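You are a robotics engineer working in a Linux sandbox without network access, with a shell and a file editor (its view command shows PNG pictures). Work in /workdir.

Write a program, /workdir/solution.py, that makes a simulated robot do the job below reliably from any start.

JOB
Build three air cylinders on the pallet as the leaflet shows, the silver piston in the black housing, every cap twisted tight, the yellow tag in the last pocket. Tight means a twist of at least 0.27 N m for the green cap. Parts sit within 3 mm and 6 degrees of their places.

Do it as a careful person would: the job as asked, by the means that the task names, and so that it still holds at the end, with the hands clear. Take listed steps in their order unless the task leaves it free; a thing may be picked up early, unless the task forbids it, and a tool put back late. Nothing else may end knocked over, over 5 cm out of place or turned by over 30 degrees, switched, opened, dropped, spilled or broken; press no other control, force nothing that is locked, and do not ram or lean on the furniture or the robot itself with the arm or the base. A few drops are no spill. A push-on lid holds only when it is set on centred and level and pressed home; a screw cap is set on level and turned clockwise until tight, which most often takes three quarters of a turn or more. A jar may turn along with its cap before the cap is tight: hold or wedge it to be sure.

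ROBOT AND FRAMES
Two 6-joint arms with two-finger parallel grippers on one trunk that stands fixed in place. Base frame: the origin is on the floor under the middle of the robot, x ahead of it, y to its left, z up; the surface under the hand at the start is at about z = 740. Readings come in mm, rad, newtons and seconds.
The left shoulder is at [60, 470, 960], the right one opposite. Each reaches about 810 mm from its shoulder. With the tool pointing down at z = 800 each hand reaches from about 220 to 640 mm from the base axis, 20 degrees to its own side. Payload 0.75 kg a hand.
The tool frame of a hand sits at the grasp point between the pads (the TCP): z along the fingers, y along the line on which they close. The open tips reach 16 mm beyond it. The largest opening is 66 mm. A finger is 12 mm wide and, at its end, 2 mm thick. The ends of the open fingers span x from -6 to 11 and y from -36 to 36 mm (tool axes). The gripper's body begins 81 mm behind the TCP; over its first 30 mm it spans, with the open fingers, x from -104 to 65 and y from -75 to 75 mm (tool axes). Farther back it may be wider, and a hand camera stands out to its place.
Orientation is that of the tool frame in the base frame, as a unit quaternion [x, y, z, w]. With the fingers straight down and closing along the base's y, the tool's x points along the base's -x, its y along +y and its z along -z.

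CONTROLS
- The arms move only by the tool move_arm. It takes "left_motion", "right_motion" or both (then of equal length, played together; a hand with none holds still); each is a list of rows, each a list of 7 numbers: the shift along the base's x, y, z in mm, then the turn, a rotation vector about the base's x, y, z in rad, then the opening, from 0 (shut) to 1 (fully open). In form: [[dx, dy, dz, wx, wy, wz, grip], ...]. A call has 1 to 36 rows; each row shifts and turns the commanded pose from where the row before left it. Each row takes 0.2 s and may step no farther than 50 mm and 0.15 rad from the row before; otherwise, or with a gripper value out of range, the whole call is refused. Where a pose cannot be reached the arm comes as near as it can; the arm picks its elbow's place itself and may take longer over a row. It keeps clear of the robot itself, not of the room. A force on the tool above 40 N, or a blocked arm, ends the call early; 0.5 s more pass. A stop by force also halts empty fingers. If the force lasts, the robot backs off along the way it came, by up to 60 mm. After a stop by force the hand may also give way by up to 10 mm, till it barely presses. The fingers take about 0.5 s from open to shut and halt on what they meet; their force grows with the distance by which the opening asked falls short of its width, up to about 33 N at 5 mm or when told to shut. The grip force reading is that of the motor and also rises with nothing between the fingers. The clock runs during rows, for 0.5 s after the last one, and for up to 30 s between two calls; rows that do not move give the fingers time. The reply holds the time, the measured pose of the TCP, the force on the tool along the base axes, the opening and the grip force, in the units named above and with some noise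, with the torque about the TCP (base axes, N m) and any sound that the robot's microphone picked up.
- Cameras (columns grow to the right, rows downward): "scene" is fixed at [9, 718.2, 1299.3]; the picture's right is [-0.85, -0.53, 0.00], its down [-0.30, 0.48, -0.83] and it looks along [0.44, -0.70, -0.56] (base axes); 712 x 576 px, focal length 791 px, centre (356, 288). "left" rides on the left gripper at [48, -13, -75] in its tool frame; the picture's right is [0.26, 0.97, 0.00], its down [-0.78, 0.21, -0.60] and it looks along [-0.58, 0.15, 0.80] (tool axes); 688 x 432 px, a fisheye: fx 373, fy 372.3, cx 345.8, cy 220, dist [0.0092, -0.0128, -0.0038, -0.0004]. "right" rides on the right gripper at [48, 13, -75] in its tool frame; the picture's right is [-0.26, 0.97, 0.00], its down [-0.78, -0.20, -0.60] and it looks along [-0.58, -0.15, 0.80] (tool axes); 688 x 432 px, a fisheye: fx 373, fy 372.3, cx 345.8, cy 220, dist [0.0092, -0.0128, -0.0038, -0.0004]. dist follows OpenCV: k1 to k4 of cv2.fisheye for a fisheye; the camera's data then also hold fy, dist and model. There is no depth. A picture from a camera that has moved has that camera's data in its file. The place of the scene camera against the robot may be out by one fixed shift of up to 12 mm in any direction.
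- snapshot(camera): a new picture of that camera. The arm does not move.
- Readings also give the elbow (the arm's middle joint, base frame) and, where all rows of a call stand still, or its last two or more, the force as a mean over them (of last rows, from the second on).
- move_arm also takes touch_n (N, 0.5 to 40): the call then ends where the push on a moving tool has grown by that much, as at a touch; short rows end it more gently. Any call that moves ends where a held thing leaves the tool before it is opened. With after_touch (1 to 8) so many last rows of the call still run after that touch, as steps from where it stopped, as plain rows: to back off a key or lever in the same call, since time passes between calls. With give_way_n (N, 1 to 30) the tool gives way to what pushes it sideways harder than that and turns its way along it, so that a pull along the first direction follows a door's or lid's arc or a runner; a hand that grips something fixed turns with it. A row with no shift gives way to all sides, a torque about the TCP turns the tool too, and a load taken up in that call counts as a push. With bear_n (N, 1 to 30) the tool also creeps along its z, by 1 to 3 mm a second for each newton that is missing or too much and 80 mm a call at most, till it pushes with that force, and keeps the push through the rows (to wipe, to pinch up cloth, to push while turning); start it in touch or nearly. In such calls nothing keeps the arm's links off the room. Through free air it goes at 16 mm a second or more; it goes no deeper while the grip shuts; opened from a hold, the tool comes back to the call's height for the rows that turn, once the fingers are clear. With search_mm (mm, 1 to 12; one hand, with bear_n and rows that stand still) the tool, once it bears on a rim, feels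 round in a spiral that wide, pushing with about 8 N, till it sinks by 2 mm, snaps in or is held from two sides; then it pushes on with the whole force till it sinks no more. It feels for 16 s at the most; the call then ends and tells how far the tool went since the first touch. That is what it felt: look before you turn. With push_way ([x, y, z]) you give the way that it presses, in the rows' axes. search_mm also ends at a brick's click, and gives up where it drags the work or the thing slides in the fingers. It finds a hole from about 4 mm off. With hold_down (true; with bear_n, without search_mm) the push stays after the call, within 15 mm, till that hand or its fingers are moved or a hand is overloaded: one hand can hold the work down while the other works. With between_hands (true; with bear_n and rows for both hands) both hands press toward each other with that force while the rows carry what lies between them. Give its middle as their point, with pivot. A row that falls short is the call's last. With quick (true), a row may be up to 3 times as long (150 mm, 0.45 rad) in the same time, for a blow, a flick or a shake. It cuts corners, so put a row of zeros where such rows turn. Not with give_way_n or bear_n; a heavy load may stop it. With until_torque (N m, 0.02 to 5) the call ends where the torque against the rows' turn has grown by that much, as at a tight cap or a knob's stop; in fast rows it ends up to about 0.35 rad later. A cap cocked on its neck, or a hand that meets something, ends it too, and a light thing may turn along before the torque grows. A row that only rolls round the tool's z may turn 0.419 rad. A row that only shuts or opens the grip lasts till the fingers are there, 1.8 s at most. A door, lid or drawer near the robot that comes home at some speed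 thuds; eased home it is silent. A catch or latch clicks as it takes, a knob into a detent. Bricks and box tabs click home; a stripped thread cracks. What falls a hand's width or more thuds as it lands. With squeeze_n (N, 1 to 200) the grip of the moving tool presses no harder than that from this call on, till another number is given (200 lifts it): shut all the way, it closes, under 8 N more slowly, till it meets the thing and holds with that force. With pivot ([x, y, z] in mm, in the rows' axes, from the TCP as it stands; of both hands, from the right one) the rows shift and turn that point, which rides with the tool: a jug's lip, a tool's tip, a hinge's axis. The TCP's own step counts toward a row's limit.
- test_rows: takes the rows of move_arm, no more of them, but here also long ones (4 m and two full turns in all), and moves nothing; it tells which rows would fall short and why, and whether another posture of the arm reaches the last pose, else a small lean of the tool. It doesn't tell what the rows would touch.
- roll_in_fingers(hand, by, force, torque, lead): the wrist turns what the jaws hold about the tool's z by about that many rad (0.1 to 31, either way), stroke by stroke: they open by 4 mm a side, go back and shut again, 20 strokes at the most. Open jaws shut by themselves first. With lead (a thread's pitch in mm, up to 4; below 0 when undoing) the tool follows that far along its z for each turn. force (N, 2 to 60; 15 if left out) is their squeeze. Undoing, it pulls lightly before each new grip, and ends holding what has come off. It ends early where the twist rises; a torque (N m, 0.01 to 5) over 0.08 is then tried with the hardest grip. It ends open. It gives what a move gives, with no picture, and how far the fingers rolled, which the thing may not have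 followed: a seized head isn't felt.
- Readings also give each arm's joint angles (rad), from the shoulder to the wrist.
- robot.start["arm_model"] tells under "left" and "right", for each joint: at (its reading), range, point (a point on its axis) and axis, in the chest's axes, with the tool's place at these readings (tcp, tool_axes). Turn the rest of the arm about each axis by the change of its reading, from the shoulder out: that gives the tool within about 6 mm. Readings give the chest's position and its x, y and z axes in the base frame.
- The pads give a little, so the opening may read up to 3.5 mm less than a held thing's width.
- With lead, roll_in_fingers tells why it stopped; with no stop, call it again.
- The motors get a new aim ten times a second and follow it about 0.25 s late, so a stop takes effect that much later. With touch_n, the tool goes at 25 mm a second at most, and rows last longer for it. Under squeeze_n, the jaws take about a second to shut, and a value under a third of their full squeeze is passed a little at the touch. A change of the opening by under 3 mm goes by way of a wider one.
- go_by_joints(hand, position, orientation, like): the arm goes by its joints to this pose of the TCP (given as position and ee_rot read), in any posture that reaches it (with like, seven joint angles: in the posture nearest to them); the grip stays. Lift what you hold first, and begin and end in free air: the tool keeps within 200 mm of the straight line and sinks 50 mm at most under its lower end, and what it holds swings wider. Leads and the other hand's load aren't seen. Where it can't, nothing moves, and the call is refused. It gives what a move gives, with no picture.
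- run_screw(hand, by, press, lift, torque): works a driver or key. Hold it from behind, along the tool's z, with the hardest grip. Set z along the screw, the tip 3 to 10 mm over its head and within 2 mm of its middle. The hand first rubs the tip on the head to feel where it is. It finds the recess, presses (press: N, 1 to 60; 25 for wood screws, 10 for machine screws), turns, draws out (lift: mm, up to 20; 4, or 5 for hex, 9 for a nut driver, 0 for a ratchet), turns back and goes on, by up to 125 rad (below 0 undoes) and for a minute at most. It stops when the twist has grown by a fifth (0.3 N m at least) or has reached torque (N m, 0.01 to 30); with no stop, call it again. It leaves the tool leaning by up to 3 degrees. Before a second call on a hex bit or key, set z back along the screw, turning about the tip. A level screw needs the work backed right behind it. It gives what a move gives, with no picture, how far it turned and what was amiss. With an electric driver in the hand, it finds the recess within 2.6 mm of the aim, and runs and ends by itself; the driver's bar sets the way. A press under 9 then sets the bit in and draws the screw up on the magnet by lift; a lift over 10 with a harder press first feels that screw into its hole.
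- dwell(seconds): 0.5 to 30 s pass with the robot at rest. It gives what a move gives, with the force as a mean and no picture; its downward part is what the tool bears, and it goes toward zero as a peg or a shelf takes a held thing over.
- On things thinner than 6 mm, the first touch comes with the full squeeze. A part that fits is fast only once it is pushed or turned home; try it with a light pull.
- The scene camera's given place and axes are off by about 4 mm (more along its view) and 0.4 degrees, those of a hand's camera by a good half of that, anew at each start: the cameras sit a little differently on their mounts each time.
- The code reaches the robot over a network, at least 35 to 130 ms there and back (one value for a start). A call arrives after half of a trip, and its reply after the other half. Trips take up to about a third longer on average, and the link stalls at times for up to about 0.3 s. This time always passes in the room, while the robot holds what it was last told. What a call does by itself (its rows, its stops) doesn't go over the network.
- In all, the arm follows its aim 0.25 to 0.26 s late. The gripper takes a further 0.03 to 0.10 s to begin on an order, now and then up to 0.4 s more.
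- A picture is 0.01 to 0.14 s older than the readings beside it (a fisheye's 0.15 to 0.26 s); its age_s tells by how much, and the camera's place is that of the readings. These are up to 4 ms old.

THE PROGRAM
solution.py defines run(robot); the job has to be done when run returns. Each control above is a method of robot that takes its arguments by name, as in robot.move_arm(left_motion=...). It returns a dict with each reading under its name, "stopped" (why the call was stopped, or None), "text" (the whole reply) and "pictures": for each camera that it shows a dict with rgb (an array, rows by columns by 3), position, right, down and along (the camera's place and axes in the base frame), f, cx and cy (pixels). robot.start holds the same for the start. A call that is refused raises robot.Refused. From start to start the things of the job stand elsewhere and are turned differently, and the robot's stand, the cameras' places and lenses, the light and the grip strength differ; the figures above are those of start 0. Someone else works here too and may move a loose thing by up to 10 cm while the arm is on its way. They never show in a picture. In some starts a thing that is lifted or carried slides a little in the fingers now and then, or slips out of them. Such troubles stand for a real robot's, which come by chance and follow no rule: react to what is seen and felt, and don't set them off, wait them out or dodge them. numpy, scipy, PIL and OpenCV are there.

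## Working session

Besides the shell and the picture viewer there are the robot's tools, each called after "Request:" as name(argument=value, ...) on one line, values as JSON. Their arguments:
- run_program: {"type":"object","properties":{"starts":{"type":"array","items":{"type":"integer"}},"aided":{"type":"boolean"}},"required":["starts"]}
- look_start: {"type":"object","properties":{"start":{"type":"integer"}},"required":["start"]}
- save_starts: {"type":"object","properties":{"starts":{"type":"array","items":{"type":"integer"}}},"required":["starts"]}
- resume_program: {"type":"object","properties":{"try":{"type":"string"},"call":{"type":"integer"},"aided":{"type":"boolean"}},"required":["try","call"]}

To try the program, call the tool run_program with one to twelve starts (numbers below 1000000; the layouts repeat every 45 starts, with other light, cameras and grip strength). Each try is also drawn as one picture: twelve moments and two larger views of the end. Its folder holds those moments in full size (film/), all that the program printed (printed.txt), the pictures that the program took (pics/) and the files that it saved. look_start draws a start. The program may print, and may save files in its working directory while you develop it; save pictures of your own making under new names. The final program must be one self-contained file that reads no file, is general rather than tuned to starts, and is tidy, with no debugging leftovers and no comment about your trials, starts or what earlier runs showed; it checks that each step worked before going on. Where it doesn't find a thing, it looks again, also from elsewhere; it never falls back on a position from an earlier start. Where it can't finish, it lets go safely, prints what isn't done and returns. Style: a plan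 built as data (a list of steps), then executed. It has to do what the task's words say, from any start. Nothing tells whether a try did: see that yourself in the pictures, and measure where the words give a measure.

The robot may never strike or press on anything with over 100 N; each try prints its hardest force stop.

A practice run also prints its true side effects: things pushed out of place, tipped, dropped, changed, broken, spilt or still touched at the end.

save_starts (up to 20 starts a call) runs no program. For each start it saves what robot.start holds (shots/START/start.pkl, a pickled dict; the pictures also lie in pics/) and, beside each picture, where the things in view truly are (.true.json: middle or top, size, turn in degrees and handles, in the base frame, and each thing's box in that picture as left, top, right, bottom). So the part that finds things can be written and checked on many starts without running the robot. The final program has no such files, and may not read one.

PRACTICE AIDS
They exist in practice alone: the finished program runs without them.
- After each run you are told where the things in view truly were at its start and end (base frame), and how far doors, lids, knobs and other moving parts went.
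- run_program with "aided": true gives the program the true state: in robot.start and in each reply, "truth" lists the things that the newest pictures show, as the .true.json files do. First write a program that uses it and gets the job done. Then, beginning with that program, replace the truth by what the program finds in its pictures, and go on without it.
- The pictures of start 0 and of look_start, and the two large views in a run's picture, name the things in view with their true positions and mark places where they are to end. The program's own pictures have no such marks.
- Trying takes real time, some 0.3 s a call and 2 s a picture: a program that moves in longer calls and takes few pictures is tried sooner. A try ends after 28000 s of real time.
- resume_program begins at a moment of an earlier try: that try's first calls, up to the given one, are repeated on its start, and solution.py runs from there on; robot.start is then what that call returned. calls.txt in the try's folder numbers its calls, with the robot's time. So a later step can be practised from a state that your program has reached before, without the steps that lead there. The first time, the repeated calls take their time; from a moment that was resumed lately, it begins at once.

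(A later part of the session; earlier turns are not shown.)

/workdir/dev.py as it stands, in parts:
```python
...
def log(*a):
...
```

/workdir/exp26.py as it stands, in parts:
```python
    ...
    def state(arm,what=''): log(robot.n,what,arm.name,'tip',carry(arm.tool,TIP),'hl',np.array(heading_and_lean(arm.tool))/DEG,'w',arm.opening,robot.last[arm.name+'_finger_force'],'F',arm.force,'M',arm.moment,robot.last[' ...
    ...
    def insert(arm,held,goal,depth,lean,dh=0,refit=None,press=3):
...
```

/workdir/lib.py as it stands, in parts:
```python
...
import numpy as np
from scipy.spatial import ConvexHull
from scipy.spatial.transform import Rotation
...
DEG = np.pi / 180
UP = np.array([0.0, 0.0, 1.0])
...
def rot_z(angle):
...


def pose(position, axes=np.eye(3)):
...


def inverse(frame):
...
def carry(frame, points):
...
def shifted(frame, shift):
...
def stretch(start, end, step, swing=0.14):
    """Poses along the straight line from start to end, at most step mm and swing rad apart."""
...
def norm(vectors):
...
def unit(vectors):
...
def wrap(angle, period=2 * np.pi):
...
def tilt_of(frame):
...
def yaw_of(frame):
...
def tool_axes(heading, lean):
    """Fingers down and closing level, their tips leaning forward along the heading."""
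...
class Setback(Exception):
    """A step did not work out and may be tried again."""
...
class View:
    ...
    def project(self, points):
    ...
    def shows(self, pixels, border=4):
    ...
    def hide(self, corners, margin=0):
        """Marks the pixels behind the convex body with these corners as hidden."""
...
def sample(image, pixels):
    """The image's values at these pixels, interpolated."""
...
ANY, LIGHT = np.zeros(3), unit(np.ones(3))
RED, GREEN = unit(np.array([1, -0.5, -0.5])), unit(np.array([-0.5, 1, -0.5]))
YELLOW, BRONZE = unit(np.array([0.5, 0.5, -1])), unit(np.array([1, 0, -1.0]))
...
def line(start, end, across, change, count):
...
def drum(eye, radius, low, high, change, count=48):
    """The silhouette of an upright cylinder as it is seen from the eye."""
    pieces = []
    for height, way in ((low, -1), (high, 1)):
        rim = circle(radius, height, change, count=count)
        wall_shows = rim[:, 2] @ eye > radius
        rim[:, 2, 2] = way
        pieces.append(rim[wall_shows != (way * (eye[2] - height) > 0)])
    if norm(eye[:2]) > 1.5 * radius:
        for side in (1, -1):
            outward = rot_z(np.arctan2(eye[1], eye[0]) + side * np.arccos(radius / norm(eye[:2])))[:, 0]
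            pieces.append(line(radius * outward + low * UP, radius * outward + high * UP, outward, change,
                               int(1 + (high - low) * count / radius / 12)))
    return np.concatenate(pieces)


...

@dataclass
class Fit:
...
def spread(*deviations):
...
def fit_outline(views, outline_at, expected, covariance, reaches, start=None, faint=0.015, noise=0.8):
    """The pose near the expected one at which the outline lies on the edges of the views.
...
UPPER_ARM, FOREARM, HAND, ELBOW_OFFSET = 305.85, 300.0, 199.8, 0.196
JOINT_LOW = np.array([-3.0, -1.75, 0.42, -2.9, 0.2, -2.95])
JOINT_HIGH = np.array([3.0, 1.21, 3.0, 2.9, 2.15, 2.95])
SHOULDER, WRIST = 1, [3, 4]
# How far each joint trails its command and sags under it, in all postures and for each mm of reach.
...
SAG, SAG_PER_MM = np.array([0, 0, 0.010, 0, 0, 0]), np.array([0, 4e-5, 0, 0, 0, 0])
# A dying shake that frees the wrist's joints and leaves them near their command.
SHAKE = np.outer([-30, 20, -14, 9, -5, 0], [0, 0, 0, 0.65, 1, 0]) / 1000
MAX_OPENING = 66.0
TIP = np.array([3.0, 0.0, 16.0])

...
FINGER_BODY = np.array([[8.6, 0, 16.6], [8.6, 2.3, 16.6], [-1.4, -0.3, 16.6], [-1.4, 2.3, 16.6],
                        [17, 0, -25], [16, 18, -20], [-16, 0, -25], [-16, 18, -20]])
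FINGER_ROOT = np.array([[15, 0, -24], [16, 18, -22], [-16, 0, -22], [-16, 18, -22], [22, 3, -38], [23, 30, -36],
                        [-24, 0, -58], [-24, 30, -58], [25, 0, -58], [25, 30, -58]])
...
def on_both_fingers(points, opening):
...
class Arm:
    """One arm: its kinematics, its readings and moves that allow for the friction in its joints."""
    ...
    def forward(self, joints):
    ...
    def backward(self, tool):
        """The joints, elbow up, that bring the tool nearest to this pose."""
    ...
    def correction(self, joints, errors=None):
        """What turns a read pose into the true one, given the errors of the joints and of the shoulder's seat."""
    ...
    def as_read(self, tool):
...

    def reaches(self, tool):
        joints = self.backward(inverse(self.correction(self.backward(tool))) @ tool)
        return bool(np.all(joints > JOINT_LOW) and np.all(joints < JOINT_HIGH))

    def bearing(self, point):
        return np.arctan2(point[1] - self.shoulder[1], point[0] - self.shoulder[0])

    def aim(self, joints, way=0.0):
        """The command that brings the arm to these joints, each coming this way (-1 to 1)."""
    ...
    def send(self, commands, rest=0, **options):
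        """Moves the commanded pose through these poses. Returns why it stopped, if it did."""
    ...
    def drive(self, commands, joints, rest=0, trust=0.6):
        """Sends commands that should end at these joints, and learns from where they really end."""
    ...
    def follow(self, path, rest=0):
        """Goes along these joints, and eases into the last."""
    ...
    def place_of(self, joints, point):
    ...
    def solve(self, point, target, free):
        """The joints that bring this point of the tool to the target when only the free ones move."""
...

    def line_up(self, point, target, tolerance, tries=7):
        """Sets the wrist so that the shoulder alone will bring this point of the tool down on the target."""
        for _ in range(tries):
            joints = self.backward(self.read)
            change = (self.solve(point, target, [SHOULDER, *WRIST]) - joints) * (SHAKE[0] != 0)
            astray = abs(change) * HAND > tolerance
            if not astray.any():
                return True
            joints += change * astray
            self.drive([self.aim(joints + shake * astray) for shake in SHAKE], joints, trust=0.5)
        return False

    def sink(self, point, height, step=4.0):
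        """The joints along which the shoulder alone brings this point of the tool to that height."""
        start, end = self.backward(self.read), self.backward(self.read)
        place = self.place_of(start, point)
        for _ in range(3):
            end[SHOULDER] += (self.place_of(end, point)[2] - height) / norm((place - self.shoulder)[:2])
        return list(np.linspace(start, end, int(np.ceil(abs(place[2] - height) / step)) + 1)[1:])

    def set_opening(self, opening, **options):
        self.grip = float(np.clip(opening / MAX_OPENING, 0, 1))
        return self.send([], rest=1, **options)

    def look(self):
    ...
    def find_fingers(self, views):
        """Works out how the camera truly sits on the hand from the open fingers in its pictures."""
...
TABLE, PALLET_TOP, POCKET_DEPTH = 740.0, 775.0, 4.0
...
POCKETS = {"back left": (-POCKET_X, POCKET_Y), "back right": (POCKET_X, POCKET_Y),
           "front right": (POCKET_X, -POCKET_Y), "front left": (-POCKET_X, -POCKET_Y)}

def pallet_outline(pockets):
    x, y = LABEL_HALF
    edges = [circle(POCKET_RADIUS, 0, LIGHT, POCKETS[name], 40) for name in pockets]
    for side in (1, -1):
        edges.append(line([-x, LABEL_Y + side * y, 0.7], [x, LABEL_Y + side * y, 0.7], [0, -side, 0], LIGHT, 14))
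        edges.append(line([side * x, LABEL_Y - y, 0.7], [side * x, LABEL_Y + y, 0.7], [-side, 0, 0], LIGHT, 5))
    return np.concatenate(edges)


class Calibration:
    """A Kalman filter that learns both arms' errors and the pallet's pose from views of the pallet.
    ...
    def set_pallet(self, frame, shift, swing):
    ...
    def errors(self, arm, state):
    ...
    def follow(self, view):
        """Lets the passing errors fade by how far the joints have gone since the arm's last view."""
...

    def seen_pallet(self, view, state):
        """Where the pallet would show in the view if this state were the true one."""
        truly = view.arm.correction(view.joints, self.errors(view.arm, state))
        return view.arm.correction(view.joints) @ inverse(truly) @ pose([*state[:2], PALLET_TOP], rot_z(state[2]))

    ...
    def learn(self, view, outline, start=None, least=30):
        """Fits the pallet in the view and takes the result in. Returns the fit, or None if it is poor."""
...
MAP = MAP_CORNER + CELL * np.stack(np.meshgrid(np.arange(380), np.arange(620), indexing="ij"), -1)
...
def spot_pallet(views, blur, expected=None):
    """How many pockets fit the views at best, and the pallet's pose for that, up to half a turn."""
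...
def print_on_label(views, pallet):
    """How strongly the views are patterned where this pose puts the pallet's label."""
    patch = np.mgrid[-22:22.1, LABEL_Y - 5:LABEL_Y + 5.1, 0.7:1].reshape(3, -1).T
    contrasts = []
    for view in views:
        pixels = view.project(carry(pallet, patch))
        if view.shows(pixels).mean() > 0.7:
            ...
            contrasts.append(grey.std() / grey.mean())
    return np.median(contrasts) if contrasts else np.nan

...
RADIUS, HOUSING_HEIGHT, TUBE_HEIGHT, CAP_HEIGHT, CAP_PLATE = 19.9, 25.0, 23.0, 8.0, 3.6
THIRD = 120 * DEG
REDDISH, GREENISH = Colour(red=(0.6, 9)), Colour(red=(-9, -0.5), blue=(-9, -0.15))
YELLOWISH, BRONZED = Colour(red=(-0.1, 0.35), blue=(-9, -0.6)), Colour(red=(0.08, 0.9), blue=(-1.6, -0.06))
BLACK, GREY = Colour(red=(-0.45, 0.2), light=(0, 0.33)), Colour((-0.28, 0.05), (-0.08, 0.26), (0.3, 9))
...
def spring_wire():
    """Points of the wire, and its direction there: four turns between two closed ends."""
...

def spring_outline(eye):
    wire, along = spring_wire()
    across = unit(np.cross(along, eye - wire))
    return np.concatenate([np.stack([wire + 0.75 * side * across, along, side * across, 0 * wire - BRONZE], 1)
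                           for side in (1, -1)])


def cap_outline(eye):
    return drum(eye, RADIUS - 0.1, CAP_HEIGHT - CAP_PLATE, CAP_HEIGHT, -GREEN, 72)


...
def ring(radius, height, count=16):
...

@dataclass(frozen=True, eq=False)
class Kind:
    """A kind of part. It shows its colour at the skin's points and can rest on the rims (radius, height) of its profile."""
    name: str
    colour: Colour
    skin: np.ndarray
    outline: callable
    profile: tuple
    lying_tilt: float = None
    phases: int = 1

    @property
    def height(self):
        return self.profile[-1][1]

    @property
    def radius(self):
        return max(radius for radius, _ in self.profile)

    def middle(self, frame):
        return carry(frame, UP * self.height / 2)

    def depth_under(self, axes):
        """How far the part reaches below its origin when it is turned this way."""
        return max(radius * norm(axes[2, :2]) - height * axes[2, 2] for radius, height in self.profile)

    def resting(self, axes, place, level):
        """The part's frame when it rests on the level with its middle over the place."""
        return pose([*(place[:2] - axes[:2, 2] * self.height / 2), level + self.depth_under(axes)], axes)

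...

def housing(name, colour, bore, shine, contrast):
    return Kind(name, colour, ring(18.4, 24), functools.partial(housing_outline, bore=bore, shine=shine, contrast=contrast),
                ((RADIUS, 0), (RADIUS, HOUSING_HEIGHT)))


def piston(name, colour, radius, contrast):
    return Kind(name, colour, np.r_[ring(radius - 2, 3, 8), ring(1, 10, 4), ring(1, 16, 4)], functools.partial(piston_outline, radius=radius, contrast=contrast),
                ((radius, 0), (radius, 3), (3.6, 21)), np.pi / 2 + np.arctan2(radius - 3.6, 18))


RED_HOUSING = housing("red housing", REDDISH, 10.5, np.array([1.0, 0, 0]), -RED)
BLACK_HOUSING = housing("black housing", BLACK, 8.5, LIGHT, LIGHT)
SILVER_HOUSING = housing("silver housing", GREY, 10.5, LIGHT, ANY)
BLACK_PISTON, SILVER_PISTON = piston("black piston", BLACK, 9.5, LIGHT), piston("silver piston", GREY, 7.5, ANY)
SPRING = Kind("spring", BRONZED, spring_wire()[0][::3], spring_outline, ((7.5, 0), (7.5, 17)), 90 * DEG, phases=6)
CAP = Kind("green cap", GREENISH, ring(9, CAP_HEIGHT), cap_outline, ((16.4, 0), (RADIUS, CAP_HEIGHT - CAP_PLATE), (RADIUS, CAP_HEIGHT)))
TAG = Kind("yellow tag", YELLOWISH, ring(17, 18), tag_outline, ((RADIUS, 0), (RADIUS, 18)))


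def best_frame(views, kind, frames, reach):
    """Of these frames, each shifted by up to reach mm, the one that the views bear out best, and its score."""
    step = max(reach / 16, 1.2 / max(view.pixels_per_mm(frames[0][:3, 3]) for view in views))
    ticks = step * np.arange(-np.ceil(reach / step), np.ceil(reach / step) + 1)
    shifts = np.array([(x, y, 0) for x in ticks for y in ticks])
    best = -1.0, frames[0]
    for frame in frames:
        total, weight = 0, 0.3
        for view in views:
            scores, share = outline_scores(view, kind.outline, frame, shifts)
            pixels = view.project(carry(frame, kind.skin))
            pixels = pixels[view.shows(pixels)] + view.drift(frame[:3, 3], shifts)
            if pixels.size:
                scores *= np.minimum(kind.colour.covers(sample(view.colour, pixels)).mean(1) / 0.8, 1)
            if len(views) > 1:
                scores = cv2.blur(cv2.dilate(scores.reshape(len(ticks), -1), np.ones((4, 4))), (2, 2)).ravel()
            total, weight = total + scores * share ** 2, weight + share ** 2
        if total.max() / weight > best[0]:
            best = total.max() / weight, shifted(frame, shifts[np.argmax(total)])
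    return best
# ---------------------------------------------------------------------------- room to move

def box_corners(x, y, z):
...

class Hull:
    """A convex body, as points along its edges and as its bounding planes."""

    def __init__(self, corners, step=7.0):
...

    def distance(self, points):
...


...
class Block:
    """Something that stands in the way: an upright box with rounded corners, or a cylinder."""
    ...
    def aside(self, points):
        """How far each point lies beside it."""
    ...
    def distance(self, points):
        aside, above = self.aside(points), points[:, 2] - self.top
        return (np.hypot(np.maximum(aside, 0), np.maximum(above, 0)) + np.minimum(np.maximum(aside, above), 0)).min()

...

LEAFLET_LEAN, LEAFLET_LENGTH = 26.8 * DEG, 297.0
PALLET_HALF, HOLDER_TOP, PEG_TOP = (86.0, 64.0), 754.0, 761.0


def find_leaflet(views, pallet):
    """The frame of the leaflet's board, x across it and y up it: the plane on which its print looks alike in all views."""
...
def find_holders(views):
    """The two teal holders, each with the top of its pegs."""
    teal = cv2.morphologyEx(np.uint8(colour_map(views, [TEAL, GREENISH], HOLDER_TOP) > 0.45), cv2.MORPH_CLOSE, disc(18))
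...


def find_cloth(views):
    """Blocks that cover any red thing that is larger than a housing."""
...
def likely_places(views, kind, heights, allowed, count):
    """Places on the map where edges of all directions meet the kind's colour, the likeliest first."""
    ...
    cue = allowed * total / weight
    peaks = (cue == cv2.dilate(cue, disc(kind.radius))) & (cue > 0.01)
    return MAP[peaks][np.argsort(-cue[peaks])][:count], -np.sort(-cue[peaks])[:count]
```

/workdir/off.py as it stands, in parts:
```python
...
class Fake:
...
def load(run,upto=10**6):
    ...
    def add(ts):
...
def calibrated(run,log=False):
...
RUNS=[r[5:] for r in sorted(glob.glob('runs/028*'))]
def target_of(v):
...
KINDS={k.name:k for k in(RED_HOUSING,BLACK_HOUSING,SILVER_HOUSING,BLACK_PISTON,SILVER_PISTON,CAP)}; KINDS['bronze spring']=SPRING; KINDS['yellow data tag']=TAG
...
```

View /workdir/v/a.png

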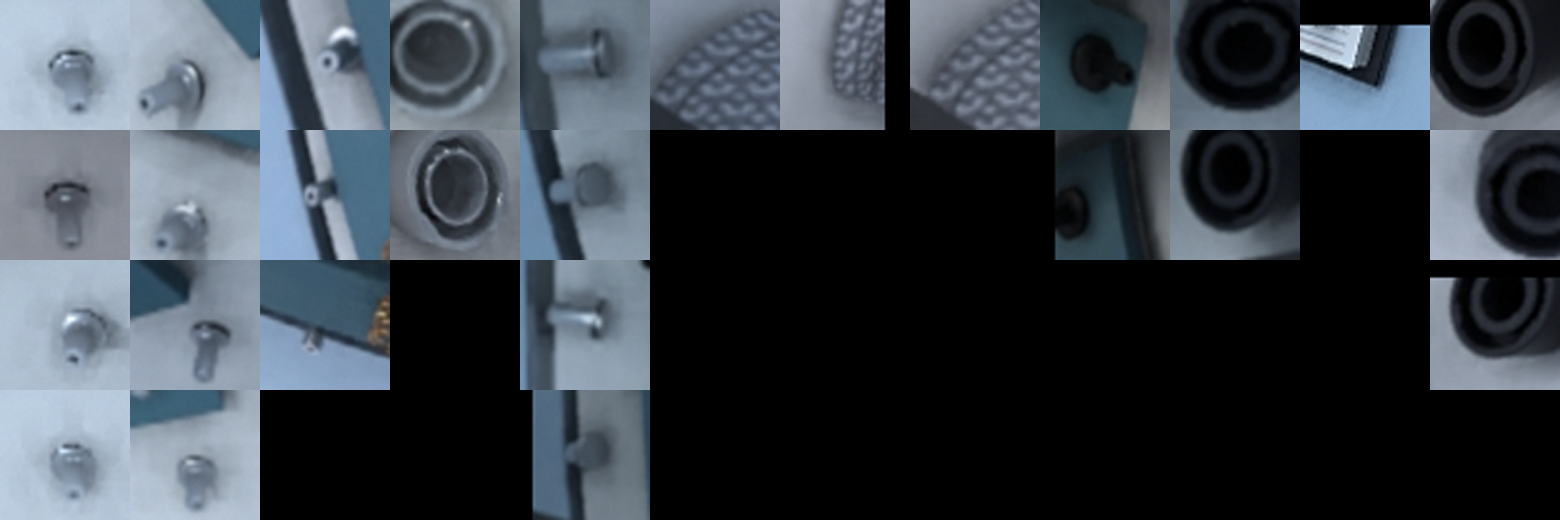

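```bash
cd /workdir && python - <<'E'
p='src/c_arm.py'; s=open(p).read()
s=s.replace("SHOULDER, WRIST = 1, [3, 4]","SHOULDER, ELBOW, WRIST = 1, 2, [3, 4]")
s=s.replace('''# A dying shake that frees the wrist's joints and leaves them near their command.
SHAKE = np.outer([-30, 20, -14, 9, -5, 0], [0, 0, 0, 0.65, 1, 0]) / 1000
''','''# A dying shake that frees the elbow's and the wrist's joints and leaves them near their command.
SHAKE = np.outer([-30, 20, -14, 9, -5, 0], [0, 0, -0.75, 0.65, 1, 0]) / 1000
''')
s=s.replace("TIP = np.array([3.0, 0.0, 16.0])","TIP = np.array([3.6, 0.0, 16.5])")
i=s.index('    def reaches(self, tool):'); j=s.index('    def bearing(')
s=s[:i]+'''    def joints_for(self, tool):
        return self.backward(inverse(self.correction(self.backward(tool))) @ tool)

    def strain(self, tool):
        """A cost that grows as the pose stretches the arm out or brings its joints near their ends."""
        joints = self.joints_for(tool)
        if np.any(joints < JOINT_LOW) or np.any(joints > JOINT_HIGH):
            return np.inf
        return np.sum((np.maximum(np.maximum(EASY_LOW - joints, joints - EASY_HIGH), 0) / EASY_SCALE) ** 2)

'''+s[j:]
s=s.replace("SHOULDER, ELBOW,","""EASY_LOW, EASY_HIGH = np.array([-2.0, -1.2, 1.0, -2.0, 0.7, -2.2]), np.array([2.0, 1.0, 2.8, 2.0, 1.9, 2.2])
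EASY_SCALE = np.array([0.4, 0.2, 0.15, 0.4, 0.15, 0.4])
SHOULDER, ELBOW,""")
i=s.index('    def line_up('); j=s.index('    def sink(')
s=s[:i]+'''    def line_up(self, point, target, tolerance, by=SHOULDER, tries=7):
        """Sets the wrist so that the shoulder alone will bring this point of the tool down on the target.

        By the elbow, the point is brought right to the target.
        """
        for _ in range(tries):
            joints = self.backward(self.read)
            change = (self.solve(point, target, [by, *WRIST]) - joints) * (SHAKE[0] != 0)
            astray = abs(change) * [0, 0, 2 * HAND, HAND, HAND, 0] > tolerance
            if not astray.any() or (by == ELBOW and norm(self.place_of(joints, point) - target) < tolerance):
                return True
            joints += change * astray
            self.drive([self.aim(joints + shake * astray) for shake in SHAKE], joints, trust=0.5)
        return False

'''+s[j:]
s=s.replace('''    def set_opening(self, opening, **options):
        self.grip = float(np.clip(opening / MAX_OPENING, 0, 1))
        return self.send([], rest=1, **options)
''','''    def relax(self):
        """Takes the push off the joints, so that none creeps on later."""
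        self.send([self.aim(self.backward(self.read))])

    def want_opening(self, opening):
        self.grip = float(np.clip(opening / MAX_OPENING, 0, 1))

    def set_opening(self, opening):
        self.want_opening(opening)
        self.send([], rest=1)

    def raised(self, tool, height):
        """The pose lifted till the whole hand is above this height, and drawn in if the arm is too short for that."""
        tool = shifted(tool, UP * max(0, height - carry(tool, hand_points(self.side, 66))[:, 2].min()))
        for _ in range(30):
            if self.backward(tool)[ELBOW] > 0.6:
                break
            tool = shifted(tool, -5 * rot_z(self.bearing(tool[:3, 3] - HAND * tool[:3, 2]))[:, 0])
        return tool

    def route(self, goal, height, bow):
        """Joints on the way up to the height, across in a bow toward the robot, and down to the goal."""
        goal = self.as_read(goal)
        start, end = self.raised(self.read, height), self.raised(goal, height)
        swing = self.swing(self.backward(start), self.backward(end))
        bows = bow * np.sin(np.linspace(0, np.pi, len(swing) + 1)[1:])
        legs = (stretch(self.read, start, 35),
                [self.raised(shifted(self.forward(joints), [-back, 0, 0]), height) for joints, back in zip(swing, bows)],
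                stretch(end, goal, 35))
        return [[self.backward(passed) for passed in leg] for leg in legs]
''')
open(p,'w').write(s)
p='src/e_parts.py'; s=open(p).read()
s=s.replace('''def spring_outline(eye):
''','''def spring_outline(eye):
    """Both edges of the wire, or the silhouette from where the wire is too fine to see."""
    if norm(eye) > 195:
        return drum(eye, 7.2, 0.5, 16.5, -BRONZE, 30)
''')
i=s.index('@dataclass(frozen=True, eq=False)'); j=s.index('    def middle(')
s=s[:i]+'''@dataclass(frozen=True, eq=False)
class Kind:
    """A kind of part."""
    name: str
    colour: Colour
    skin: np.ndarray  # points at which it shows that colour
    outline: callable
    profile: tuple  # radius and height of the rims on which it can rest
    grip_depth: float  # how far under its top the tips take it
    mouth: float = 0.0  # how high over the pallet its foot is as it enters its place,
    seat: float = -POCKET_DEPTH  # and once it is in
    lying_tilt: float = None
    lying_grips: tuple = ()  # height and width of the places at which it can be taken when it lies
    phases: int = 1  # in how many turns about its axis it looks different
    least_score: float = 0.4

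    @property
    def height(self):
        return self.profile[-1][1]

    @property
    def radius(self):
        return max(radius for radius, _ in self.profile)

    @property
    def width(self):
        return 2 * self.profile[-1][0]

'''+s[j:]
i=s.index('def housing(name'); j=s.index('def best_frame')
s=s[:i]+'''def housing(name, colour, bore, shine, contrast):
    outline = functools.partial(housing_outline, bore=bore, shine=shine, contrast=contrast)
    return Kind(name, colour, ring(18.4, 24), outline, ((RADIUS, 0), (RADIUS, HOUSING_HEIGHT)), grip_depth=11)


def piston(name, colour, radius, contrast, least_score):
    outline = functools.partial(piston_outline, radius=radius, contrast=contrast)
    return Kind(name, colour, np.r_[ring(radius - 2, 3, 8), ring(1, 10, 4), ring(1, 16, 4)], outline,
                ((radius, 0), (radius, 3), (3.6, 21)), grip_depth=7, mouth=19, seat=-1, least_score=least_score,
                lying_tilt=np.pi / 2 + np.arctan2(radius - 3.6, 18), lying_grips=((13.5, 7.2), (1.5, 2 * radius)))


RED_HOUSING = housing("red housing", REDDISH, 10.5, np.array([1.0, 0, 0]), -RED)
BLACK_HOUSING = housing("black housing", BLACK, 8.5, LIGHT, LIGHT)
SILVER_HOUSING = housing("silver housing", GREY, 10.5, LIGHT, ANY)
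BLACK_PISTON = piston("black piston", BLACK, 9.5, LIGHT, least_score=0.4)
SILVER_PISTON = piston("silver piston", GREY, 7.5, ANY, least_score=0.22)
SPRING = Kind("spring", BRONZED, spring_wire()[0][::3], spring_outline, ((7.5, 0), (7.5, 17)), grip_depth=6.5,
              mouth=20, seat=2.5, lying_tilt=90 * DEG, lying_grips=((8.5, 15),), phases=6, least_score=0.15)
CAP = Kind("green cap", GREENISH, ring(9, CAP_HEIGHT), cap_outline,
           ((16.4, 0), (RADIUS, CAP_HEIGHT - CAP_PLATE), (RADIUS, CAP_HEIGHT)), grip_depth=3.3, mouth=21, seat=16.8)
TAG = Kind("yellow tag", YELLOWISH, ring(17, 18), tag_outline, ((RADIUS, 0), (RADIUS, 18)), grip_depth=8)
CYLINDER = Kind("cylinder", GREENISH, ring(9, CYLINDER_HEIGHT), cylinder_outline,
                ((RADIUS, 0), (RADIUS, CYLINDER_HEIGHT)), grip_depth=10)


@dataclass(eq=False)
class Part:
    kind: Kind
    frame: np.ndarray
    level: float
    score: float = 1.0

    @property
    def middle(self):
        return self.kind.middle(self.frame)

    @property
    def upright(self):
        return tilt_of(self.frame) < 30 * DEG


def turn_of_marks(view, frame, radius, height, half_width):
    """The yaw, up to a third of a turn, of three light marks on this circle of the frame, and how clear they are."""
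    angles = np.arange(360) * DEG
    centre = carry(frame, UP * height)
    level = np.stack([np.cos(angles), np.sin(angles), -(frame[0, 2] * np.cos(angles) + frame[1, 2] * np.sin(angles))], 1)
    pixels = view.project(centre + radius * level)
    light, shown = np.log(sample(view.colour, pixels)[:, 0] + 0.05), 1.0 * view.shows(pixels)

    def mean_about(half):
        total, count = (ndimage.uniform_filter1d(row, 2 * half + 1, mode="wrap") for row in (light * shown, shown))
        return total / np.maximum(count, 1e-3)

    clear = (shown * (mean_about(half_width) - mean_about(3 * half_width))).reshape(3, 120).sum(0)
    return angles[np.argmax(clear)], clear.max()


'''+s[j:]
s=s.replace("THIRD = 120 * DEG\n","CYLINDER_HEIGHT, THIRD = 28.8, 120 * DEG\n")
s=s.replace('''def cap_outline(eye):
    return drum(eye, RADIUS - 0.1, CAP_HEIGHT - CAP_PLATE, CAP_HEIGHT, -GREEN, 72)
''','''def cap_outline(eye, top=CAP_HEIGHT):
    return drum(eye, RADIUS - 0.1, top - CAP_PLATE, top, -GREEN, 72)


def cylinder_outline(eye):
    return cap_outline(eye, CYLINDER_HEIGHT)
''')
open(p,'w').write(s)
p='src/a_geometry.py'; s=open(p).read()
s=s.replace("from scipy.spatial import ConvexHull","from scipy import ndimage\nfrom scipy.spatial import ConvexHull")
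open(p,'w').write(s)
p='src/f_room.py'; s=open(p).read()
i=s.index('class Hull'); j=s.index('@dataclass')
s=s[:i]+'''def along_edges(corners, step):
    """Points along the edges of the convex body with these corners."""
    edges = {tuple(sorted(pair)) for face in ConvexHull(corners).simplices for pair in itertools.combinations(face, 2)}
    return np.concatenate([np.linspace(corners[a], corners[b], int(2 + norm(corners[a] - corners[b]) / step))
                           for a, b in edges])


@functools.lru_cache(None)
def hand_points(side, opening):
    """Points on the fingers, their seats, the rail, the motor, both cameras and the wrist, in the tool's frame."""
    seat = box_corners((-20, 20), (0, 28), (-78, -58))
    fingers = [along_edges(body, step) for part, step in ((FINGER_BODY, 4), (FINGER_ROOT, 10), (seat, 16))
               for body in on_both_fingers(part, opening)]
    rail = np.r_[box_corners((-18, 18), (-75, 75), (-101, -78)), box_corners((-33, 33), (-30, 30), (-101, -78))]
    bodies = [rail, box_corners((-60, 15), (-16, 16), (-137, -100)), box_corners((-110, -58), (-25, 25), (-142, -100)),
              box_corners((30, 65), (-24 * side, -2 * side), (-96, -73)), box_corners((-35, 35), (-35, 35), (-230, -140))]
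    return np.unique(np.concatenate(fingers + [along_edges(body, 16) for body in bodies]).round(1), axis=0)


'''+s[j:]
s=s.replace("np.minimum(np.maximum(aside, above), 0)).min()","np.minimum(np.maximum(aside, above), 0))").replace("        return (np.hypot(np.maximum(aside, 0), np.maximum(above, 0)) + np.minimum(np.maximum(aside, above), 0))","        return np.hypot(np.maximum(aside, 0), np.maximum(above, 0)) + np.minimum(np.maximum(aside, above), 0)")
open(p,'w').write(s)
p='src/g_survey.py'; s=open(p).read()
s=s.replace("    return MAP[peaks][np.argsort(-cue[peaks])][:count], -np.sort(-cue[peaks])[:count]","    return MAP[peaks][np.argsort(-cue[peaks])][:count]")
s=s.replace("(cue > 0.01)","(cue > max(0.02, 0.12 * cue.max()))").replace('''"""The two teal holders, each with the top of its pegs."""''','''"""The teal holders."""''')
s=s.replace("PALLET_HALF, HOLDER_TOP, PEG_TOP = (86.0, 64.0), 754.0, 761.0","PALLET_HALF, HOLDER_TOP, PEG_TOP = (86.0, 64.0), 754.0, 761.0\nTRUNK = Block(np.zeros(2), 850.0, half=(170.0, 400.0))")
open(p,'w').write(s)
E
cat > src/h_bench.py <<'E'


# Where each hand takes the pictures of a survey: x, y to its own side, heading to its own side and lean in degrees.
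SURVEY = {"left": [(250, 280, -15, -10), (380, 280, -5, -10), (500, 220, -45, -5), (400, 100, -10, -10), (250, 110, 5, -10)],
          "right": [(250, 210, -15, -10), (380, 210, -5, -10), (500, 150, -45, -5), (400, 40, -10, -10), (250, 50, 5, -10)]}
SURVEY_HEIGHT, TRAVEL_HEIGHT = 940.0, 838.0


class Bench:
    """The robot's two arms and all that is known about the things in front of it."""

    def __init__(self, robot, kinds):
        self.arms = [Arm(robot, "right"), Arm(robot, "left")]
        self.arms[0].other, self.arms[1].other = self.arms[::-1]
        self.calibration = Calibration(self.arms)
        self.wanted = list(kinds)
        self.loose, self.holders, self.cloth = [], [], []
        self.filled = {pocket: [] for pocket in POCKETS}
        self.ledges = {}
        self.leaflet = self.area = None
        self.parked = set()

    # ---- room

    @property
    def pallet(self):
        return self.calibration.pallet

    @property
    def pallet_block(self):
        return Block(self.pallet[:3, 3], PALLET_TOP, half=PALLET_HALF, yaw=yaw_of(self.pallet))

    def pocket(self, name):
        return carry(self.pallet, [*POCKETS[name], 0])

    def top_in(self, pocket):
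        return PALLET_TOP + max([kind.seat + kind.height for kind in self.filled[pocket]], default=0)

    def blocks(self, but=()):
        """All that is in the way, but for these parts and for what stands in these pockets."""
        blocks = [TRUNK, self.pallet_block, *self.holders, *self.cloth]
        blocks += [Block(holder.centre, PEG_TOP, 4, np.where(holder.half > 40, holder.half - 15, 0), holder.yaw)
                   for holder in self.holders]
        blocks += [Block(self.pocket(name), self.top_in(name), RADIUS) for name in POCKETS
                   if self.filled[name] and name not in but]
        for part in self.loose:
            if part not in but:
                size = part.kind.radius if part.upright else np.hypot(part.kind.radius, part.kind.height / 2)
                blocks.append(Block(part.middle, 2 * part.middle[2] - part.level + 4 * (not part.upright), size + 1))
        return blocks

    def clearance(self, arm, tool, opening, blocks):
        """How near the hand comes to anything, less an allowance that grows toward its wrist."""
        local = hand_points(arm.side, round(opening))
        points, behind = carry(tool, local), TIP[2] - local[:, 2]
        room = np.maximum((points - self.leaflet[:3, 3]) @ self.leaflet[:3, 2], points[:, 2] - LEAFLET_TOP) - 4
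        room = np.where(behind > 35, np.minimum(room, points[:, 2] - TABLE), room) - np.minimum(0.05 * behind, 5)
        least = room.min()
        for block in blocks:
            low = points[:, 2] < block.top + 15
            if low.any():
                least = min(least, np.min(block.distance(points[low]) - np.minimum(0.05 * behind[low], 5)))
        return least

    def free_spots(self, part, count=9):
        """Places on the bare table, well apart, at which this part can be set down."""
        cells = MAP[::6, ::6].reshape(-1, 2)
        room = np.min([block.aside(cells) for block in self.blocks([part])], 0)
        room = np.minimum(room, -(cells - self.leaflet[:2, 3]) @ unit(self.leaflet[:2, 1]) - 15) - part.kind.radius
        room[(cells @ self.area[:, :2].T + self.area[:, 2]).max(1) > 0] = 0
        liking = np.where(room > 12, np.minimum(room, 50) - 0.04 * norm(cells - [350, 0]), -np.inf)
        spots = []
        while len(spots) < count and liking.max() > -np.inf:
            spots.append(np.r_[cells[np.argmax(liking)], TABLE])
            liking[norm(cells - spots[-1][:2]) < 55] = -np.inf
        return spots

    # ---- getting about

    def travel(self, arm, goal, rest=1, alone=True):
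        """Takes the hand up, over everything and down to the goal, once the other hand is out of the way."""
        if alone:
            self.park(arm.other)
        self.parked.discard(arm)
        for height, bow in ((0, 0), (30, 30), (70, 70)):
            up, across, down = arm.route(goal, TRAVEL_HEIGHT + height, bow)
            if self.leaflet is None or all(self.clearance(arm, arm.forward(joints), 66, [TRUNK]) > 4 for joints in across):
                break
        path = [arm.backward(arm.read)]
        for joints in up + across + down:
            if abs(joints - path[-1]).max() > 1e-4:
                path.append(joints)
        if path[1:]:
            arm.follow(path[1:], rest)

    def park(self, arm):
        if arm not in self.parked:
            self.travel(arm, pose([270, 400 * arm.side, 1000], tool_axes(-15 * DEG * arm.side, 0)), rest=0, alone=False)
            self.parked.add(arm)

    # ---- looking

    def look(self, arm):
        view = arm.look()
        self.calibration.follow(view)
        return view

    def see_pallet(self, view, least=30):
        """Corrects the pallet's pose and the arm's errors by what the view shows of the pallet."""
        bare = copy.copy(view)
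        for name in POCKETS:
            if self.filled[name]:
                bare.hide(self.pocket(name) + np.r_[ring(RADIUS, 0), ring(RADIUS, self.top_in(name) - PALLET_TOP)], 3)
        fit = self.calibration.learn(bare, pallet_outline([name for name in POCKETS if not self.filled[name]]), least=least)
        view.camera = bare.camera
        return fit

    def vantage(self, view, swing):
        """A pose from which the hand that took this view sees the most of the pallet."""
        arm, probe, centre = view.arm, copy.copy(view), self.pallet[:3, 3]
        points = carry(self.pallet, pallet_outline(POCKETS)[:, 0])
        heading = arm.bearing(centre) + swing

        def worth(tool):
            probe.camera = tool @ arm.mount
            if tool[0, 3] < 235 or arm.strain(tool) > 8:
                return -1
            return probe.shows(probe.project(points), 25).mean() * (probe.eye - centre)[2] / norm(probe.eye - centre) ** 1.5

        return max((pose([*(centre - back * rot_z(heading)[:, 0])[:2], height], tool_axes(heading, lean * DEG))
                    for back in range(20, 280, 20) for height in (880, 910) for lean in (-10, 0, 10, 20)), key=worth)

    def find_pallet(self, views):
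        """Finds the pallet in the views, then looks at it closely with each hand. Returns these further views."""
        score, guess = spot_pallet(views, 18)
        if score < 3:
            raise Setback("the pallet is not to be seen")
        self.calibration.set_pallet(guess, 15, 5 * DEG)
        closer = []
        for arm in self.arms[::-1]:
            for swing in (25, -25, 0, 45):
                self.travel(arm, self.vantage(next(view for view in views if view.arm is arm), swing * DEG))
                view = self.look(arm)
                score, start = spot_pallet([view], 4, self.pallet)
                if score > 1.5 and self.calibration.learn(view, pallet_outline(POCKETS, label=False), start):
                    closer.append(view)
                dev.log('vantage', arm.name, score, len(closer), self.calibration.state[:3])  #DBG
                if sum(view.arm is arm for view in closer) == 2:
                    break
            else:
                raise Setback(f"the {arm.name} hand does not make out the pallet")
        for view in views + closer:
            view.arm.place(view)
        turned = self.pallet @ pose([0, 0, 0], rot_z(np.pi))
        if print_on_label(views + closer, turned) > print_on_label(views + closer, self.pallet):
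            self.calibration.state[2] += np.pi
        return closer

    def survey(self, offset=(0, 0)):
        """Looks over the whole table with both hands, and notes where the parts lie that are still wanted."""
        views, first = [], self.leaflet is None
        for arm in self.arms:
            arm.want_opening(MAX_OPENING)
            for x, y, heading, lean in SURVEY[arm.name]:
                self.travel(arm, pose([x + offset[0], arm.side * (y + offset[1]), SURVEY_HEIGHT],
                                      tool_axes(arm.side * heading * DEG, lean * DEG)))
                views.append(arm.look())
            if first:
                arm.find_fingers([view for view in views if view.arm is arm])
        closer = self.find_pallet(views) if first else []
        for view in views:
            self.calibration.follow(view)
            self.see_pallet(view, least=40)
        views += closer
        self.calibration.forget_passing(views)
        leaflet = find_leaflet(views, self.pallet) if first else self.leaflet
        for view in views:
            view.hide(carry(leaflet, box_corners((-320, 320), (0, LEAFLET_LENGTH), (0, 1))), 2)
        if first:
            self.leaflet, self.holders, self.cloth = leaflet, find_holders(views), find_cloth(views)
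        self.loose = []
        for kind in sorted(set(self.wanted), key=lambda kind: (-kind.radius, -kind.least_score, kind.name)):
            self.loose += self.search(views, kind, self.wanted.count(kind) + 5)[:self.wanted.count(kind) + 1]
        if first:
            self.area = ConvexHull([part.middle[:2] for part in self.loose if part.score > 0.4]
                                   + list(carry(self.pallet, ring(100, 0))[:, :2])).equations
        dev.log('loose', *[f'\n  {p.kind.name} {p.middle} tilt {tilt_of(p.frame) / DEG:.0f} {p.score:.2f}' for p in self.loose])  #DBG

    def levels_at(self, place, kind):
        """The heights on which a part near this place may rest."""
        beside = min([holder.aside(place) for holder in self.holders], default=99)
        off_pallet = self.pallet_block.aside(place)
        return ([TABLE] * int(beside > -10 and off_pallet > -12) + [PALLET_TOP] * int(off_pallet < 3)
                + [PEG_TOP if kind is CAP else HOLDER_TOP] * int(beside < 4))

    def search(self, views, kind, count, within=None):
        """The parts of this kind that the views show, the surest first, where no other thing is known to be."""
        heights, allowed = np.full(MAP.shape[:2], TABLE), (MAP - self.leaflet[:2, 3]) @ self.leaflet[:2, 1] < 0
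        for block in self.holders + [self.pallet_block]:
            heights[block.aside(MAP) < 0] = block.top
        taken = [Block(self.pocket(name), 0, RADIUS + 4) for name in POCKETS if self.filled[name]]
        taken += [Block(part.middle, 0, part.kind.radius + 3) for part in self.loose
                  if part.kind is not kind and part.score > 0.4]
        allowed &= TRUNK.aside(MAP) > 8
        if within is not None:
            allowed &= within.aside(MAP) < 0
        for block in taken:
            allowed &= block.aside(MAP) > 0
        found = []
        for place in likely_places(views, kind, heights, allowed, count):
            levels = self.levels_at(place, kind)
            spot = np.r_[place, levels[0] + kind.height / 2]
            near = sorted((view for view in views if view.shows(view.project(spot), 8)
                           and norm(spot - view.eye) < 2 * (view.eye - spot)[2]), key=lambda view: norm(spot - view.eye))[:4]
            if near:
                attitudes = kind.attitudes()[::1 if len(views) == 1 else kind.phases]
                score, frame, level = max(((*best_frame(near, kind, [kind.resting(axes, place, level) for axes in attitudes],
                                                        4 if kind is SPRING else 11), level) for level in levels),
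                                          key=lambda result: result[0])
                part = Part(kind, frame, level, score)
                if score > kind.least_score and all(block.aside(part.middle) > 0 for block in taken):
                    found.append(part)
        found.sort(key=lambda part: -part.score)
        return [part for k, part in enumerate(found)
                if all(norm(part.middle - other.middle) > 1.7 * kind.radius for other in found[:k])]
E
python - <<'E'
p='/workdir/src/d_pallet.py'; s=open(p).read()
s=s.replace("def pallet_outline(pockets):","def pallet_outline(pockets, label=True):").replace("    for side in (1, -1):\n        edges.append(line([-x","    for side in (1, -1) if label else ():\n        edges.append(line([-x")
s=s.replace('''    def seen_pallet(''','''    def forget_passing(self, views):
        """Places these views anew by the lasting errors alone."""
        for arm in self.arms:
            slots = self.slots[arm.name][12:]
            self.state[slots], self.covariance[slots], self.covariance[:, slots] = 0, 0, 0
            self.covariance[slots, slots] = self.PASSING ** 2
            arm.errors = self.errors(arm, self.state)
        for view in views:
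            view.arm.place(view)

    def seen_pallet(''')
s=s.replace("if contrasts else np.nan","if contrasts else 0.1")
open(p,'w').write(s)
p='/workdir/src/g_survey.py'; s=open(p).read()
s=s.replace("LEAFLET_LEAN, LEAFLET_LENGTH = 26.8 * DEG, 297.0","LEAFLET_LEAN, LEAFLET_LENGTH, LEAFLET_TOP = 26.8 * DEG, 297.0, 1010.0")
open(p,'w').write(s)
E
cat > build.sh <<'E'
#!/bin/bash
# usage: build.sh [extra.py] -> development solution.py = src + extra ; build.sh final -> clean solution.py
cd /workdir
(echo "import sys; sys.path.insert(0,'/workdir'); import dev"; cat src/*.py) > lib.py
if [ "$1" = final ]; then cat src/*.py | grep -v '#DBG' > solution.py; else cat lib.py $1 > solution.py; fi
E
./build.sh; cat >> off.py <<'E'
ALL=[RED_HOUSING,BLACK_HOUSING,SILVER_HOUSING,BLACK_PISTON,BLACK_PISTON,SILVER_PISTON,SPRING,SPRING,SPRING,CAP,CAP,CAP,TAG]
def bench_of(run):
    f='v/bench_%s.pkl'%run
    cal,V,T=calibrated(run); b=Bench(cal.arms[0].robot,ALL); b.calibration=cal; b.arms=cal.arms; views=V[:14]
    if os.path.exists(f): b.leaflet,b.holders,b.cloth=pickle.load(open(f,'rb'))
    else: b.leaflet=find_leaflet(views,b.pallet)
    for v in views: v.hide(carry(b.leaflet,box_corners((-320,320),(0,297),(0,1))),2)
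    if not os.path.exists(f): b.holders,b.cloth=find_holders(views),find_cloth(views); pickle.dump((b.leaflet,b.holders,b.cloth),open(f,'wb'))
    return b,V,T
E
cat > t.py <<'E'
from off import *
import time,sys
for run in RUNS[int(sys.argv[1])::2]:
    b,V,T=bench_of(run); t0=time.time(); views=V[:14]
    for kind in sorted(set(b.wanted), key=lambda kind: (-kind.radius, -kind.least_score, kind.name)):
        b.loose += b.search(views, kind, b.wanted.count(kind) + 5)[:b.wanted.count(kind) + 1]
    out=[]; t1=time.time()
    for p in b.loose:
        o=min([t for t in T if KINDS.get(t['name']) is p.kind],key=lambda t:norm(p.middle-t['centre'])); d=norm(p.middle-o['centre'])
        if d>8 or (o['tilt']<45)!=p.upright or p.kind in(SILVER_PISTON,) or p.score<0.3: out.append('%s %.2f d%.0f%s'%(p.kind.name,p.score,d,' TILT' if (o['tilt']<45)!=p.upright else ''))
    print(run[4:],len(b.loose),'%.0fs'%(t1-t0),out)
    out=[]
    for v in V[14:]:
        t=target_of(v); c=np.array(t['centre'],float); k=KINDS[t['name']]
        if not v.shows(v.project(c),25): continue
        P=b.search([v],k,3,Block(c,0,30)); p=P and P[0]
        if not p: out.append('NONE '+k.name)
        elif norm(p.middle-c)>7 or (t['tilt']<45)!=p.upright or p.score<k.least_score+.15: out.append('%s %.2f d%.0f%s n%d'%(k.name,p.score,norm(p.middle-c),' TILT' if (t['tilt']<45)!=p.upright else '',v.n))
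        if p and (k is CAP or 'housing' in k.name):
            f=fit_outline([v],k.outline,p.frame,spread(2,2,1.5,.005,.005,.01),(3,2.5,2)).frame
            a,cl=turn_of_marks(v,f,*((15,8,4) if k is CAP else (16.3,25,11))); out.append('%s%.0f/%.1f'%(k.name[0],wrap(a/DEG-t['yaw']-20,120),cl))
    print('    close %.0fs'%(time.time()-t1),*out)
E
export OMP_NUM_THREADS=1 OPENBLAS_NUM_THREADS=1; python t.py 0 > v/o0 & python t.py 1 > v/o1; wait; cat v/o0 v/o1
```

```text
start1 14 47s ['silver piston 0.41 d1', 'silver piston 0.34 d756 TILT']
    close 17s r0/1.0 b0/1.4 spring 0.30 d3 n67 s0/1.0 NONE green cap g0/1.9 g0/1.8
start16 15 34s ['black piston 0.53 d487 TILT', 'silver piston 0.46 d4', 'silver piston 0.34 d178 TILT']
    close 15s spring 0.27 d2 n38 silver piston 0.34 d2 n61 spring 0.27 d3 n64 r-1/1.0 g0/1.9 g0/1.8 g0/1.8 s0/1.2 b0/1.5
start26 14 40s ['silver piston 0.52 d3', 'silver piston 0.25 d154 TILT']
    close 13s g-1/1.9 g-1/1.9 g0/1.8 r0/0.9 silver housing 0.49 d3 n91 s0/1.3
start35 14 37s ['silver piston 0.48 d5', 'silver piston 0.28 d382 TILT', 'spring 0.26 d5']
    close 19s spring 0.29 d5 n47 NONE spring g1/1.9 g1/1.9 g1/1.9 r0/1.1 NONE silver housing spring 0.25 d4 n89 b1/1.8
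start4 15 46s ['black piston 0.44 d400', 'silver piston 0.44 d5', 'silver piston 0.27 d244']
    close 22s spring 0.29 d3 n38 g0/1.8 g0/1.9 g0/1.8 s0/1.4 b0/1.5 r0/1.2
start43 14 62s ['silver piston 0.41 d2', 'silver piston 0.33 d132 TILT']
    close 25s r0/1.1 b0/1.4 silver piston 0.37 d2 n70 g-1/1.9 g-1/1.9 g-1/1.9 s-1/1.4
start10 14 44s ['silver piston 0.59 d4', 'silver piston 0.30 d283 TILT']
    close 16s b0/1.7 g1/1.8 g1/1.7 g1/1.8 silver housing 0.48 d2 n88 s0/1.2 r1/1.2
start20 14 29s ['silver piston 0.47 d2', 'silver piston 0.32 d187 TILT']
    close 12s b0/1.6 black piston 0.51 d2 n47 g-1/1.9 g-1/1.8 g-1/1.9 r-1/1.3
start29 14 38s ['silver piston 0.42 d4', 'silver piston 0.26 d205']
    close 20s silver piston 0.43 d13 TILT n38 g0/1.9 g0/1.9 g0/1.9 NONE silver housing r0/1.3
start38 14 39s ['silver piston 0.46 d2', 'silver piston 0.27 d288 TILT']
    close 15s b0/1.4 spring 0.27 d3 n38 r0/0.7 g0/1.3 g0/1.7 g0/1.7 NONE silver housing
start42 15 41s ['black piston 0.45 d281 TILT', 'silver piston 0.35 d826 TILT', 'silver piston 0.25 d8 TILT']
    close 17s b1/1.4 silver piston 0.46 d5 TILT n48 g0/1.9 r1/1.1 g0/1.8 g0/1.8
start5 14 50s ['black piston 0.91 d9', 'silver piston 0.49 d9', 'silver piston 0.30 d241 TILT', 'spring 0.18 d6']
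    close 21s b1/1.5 spring 0.38 d9 n38 black piston 0.76 d9 n48 spring 0.36 d7 n50 silver piston 0.45 d10 n60 black piston 0.73 d8 n62 spring 0.32 d9 n64 spring 0.25 d8 n67 g0/1.8 g1/1.9 g1/1.8 NONE silver housing r1/1.1
```

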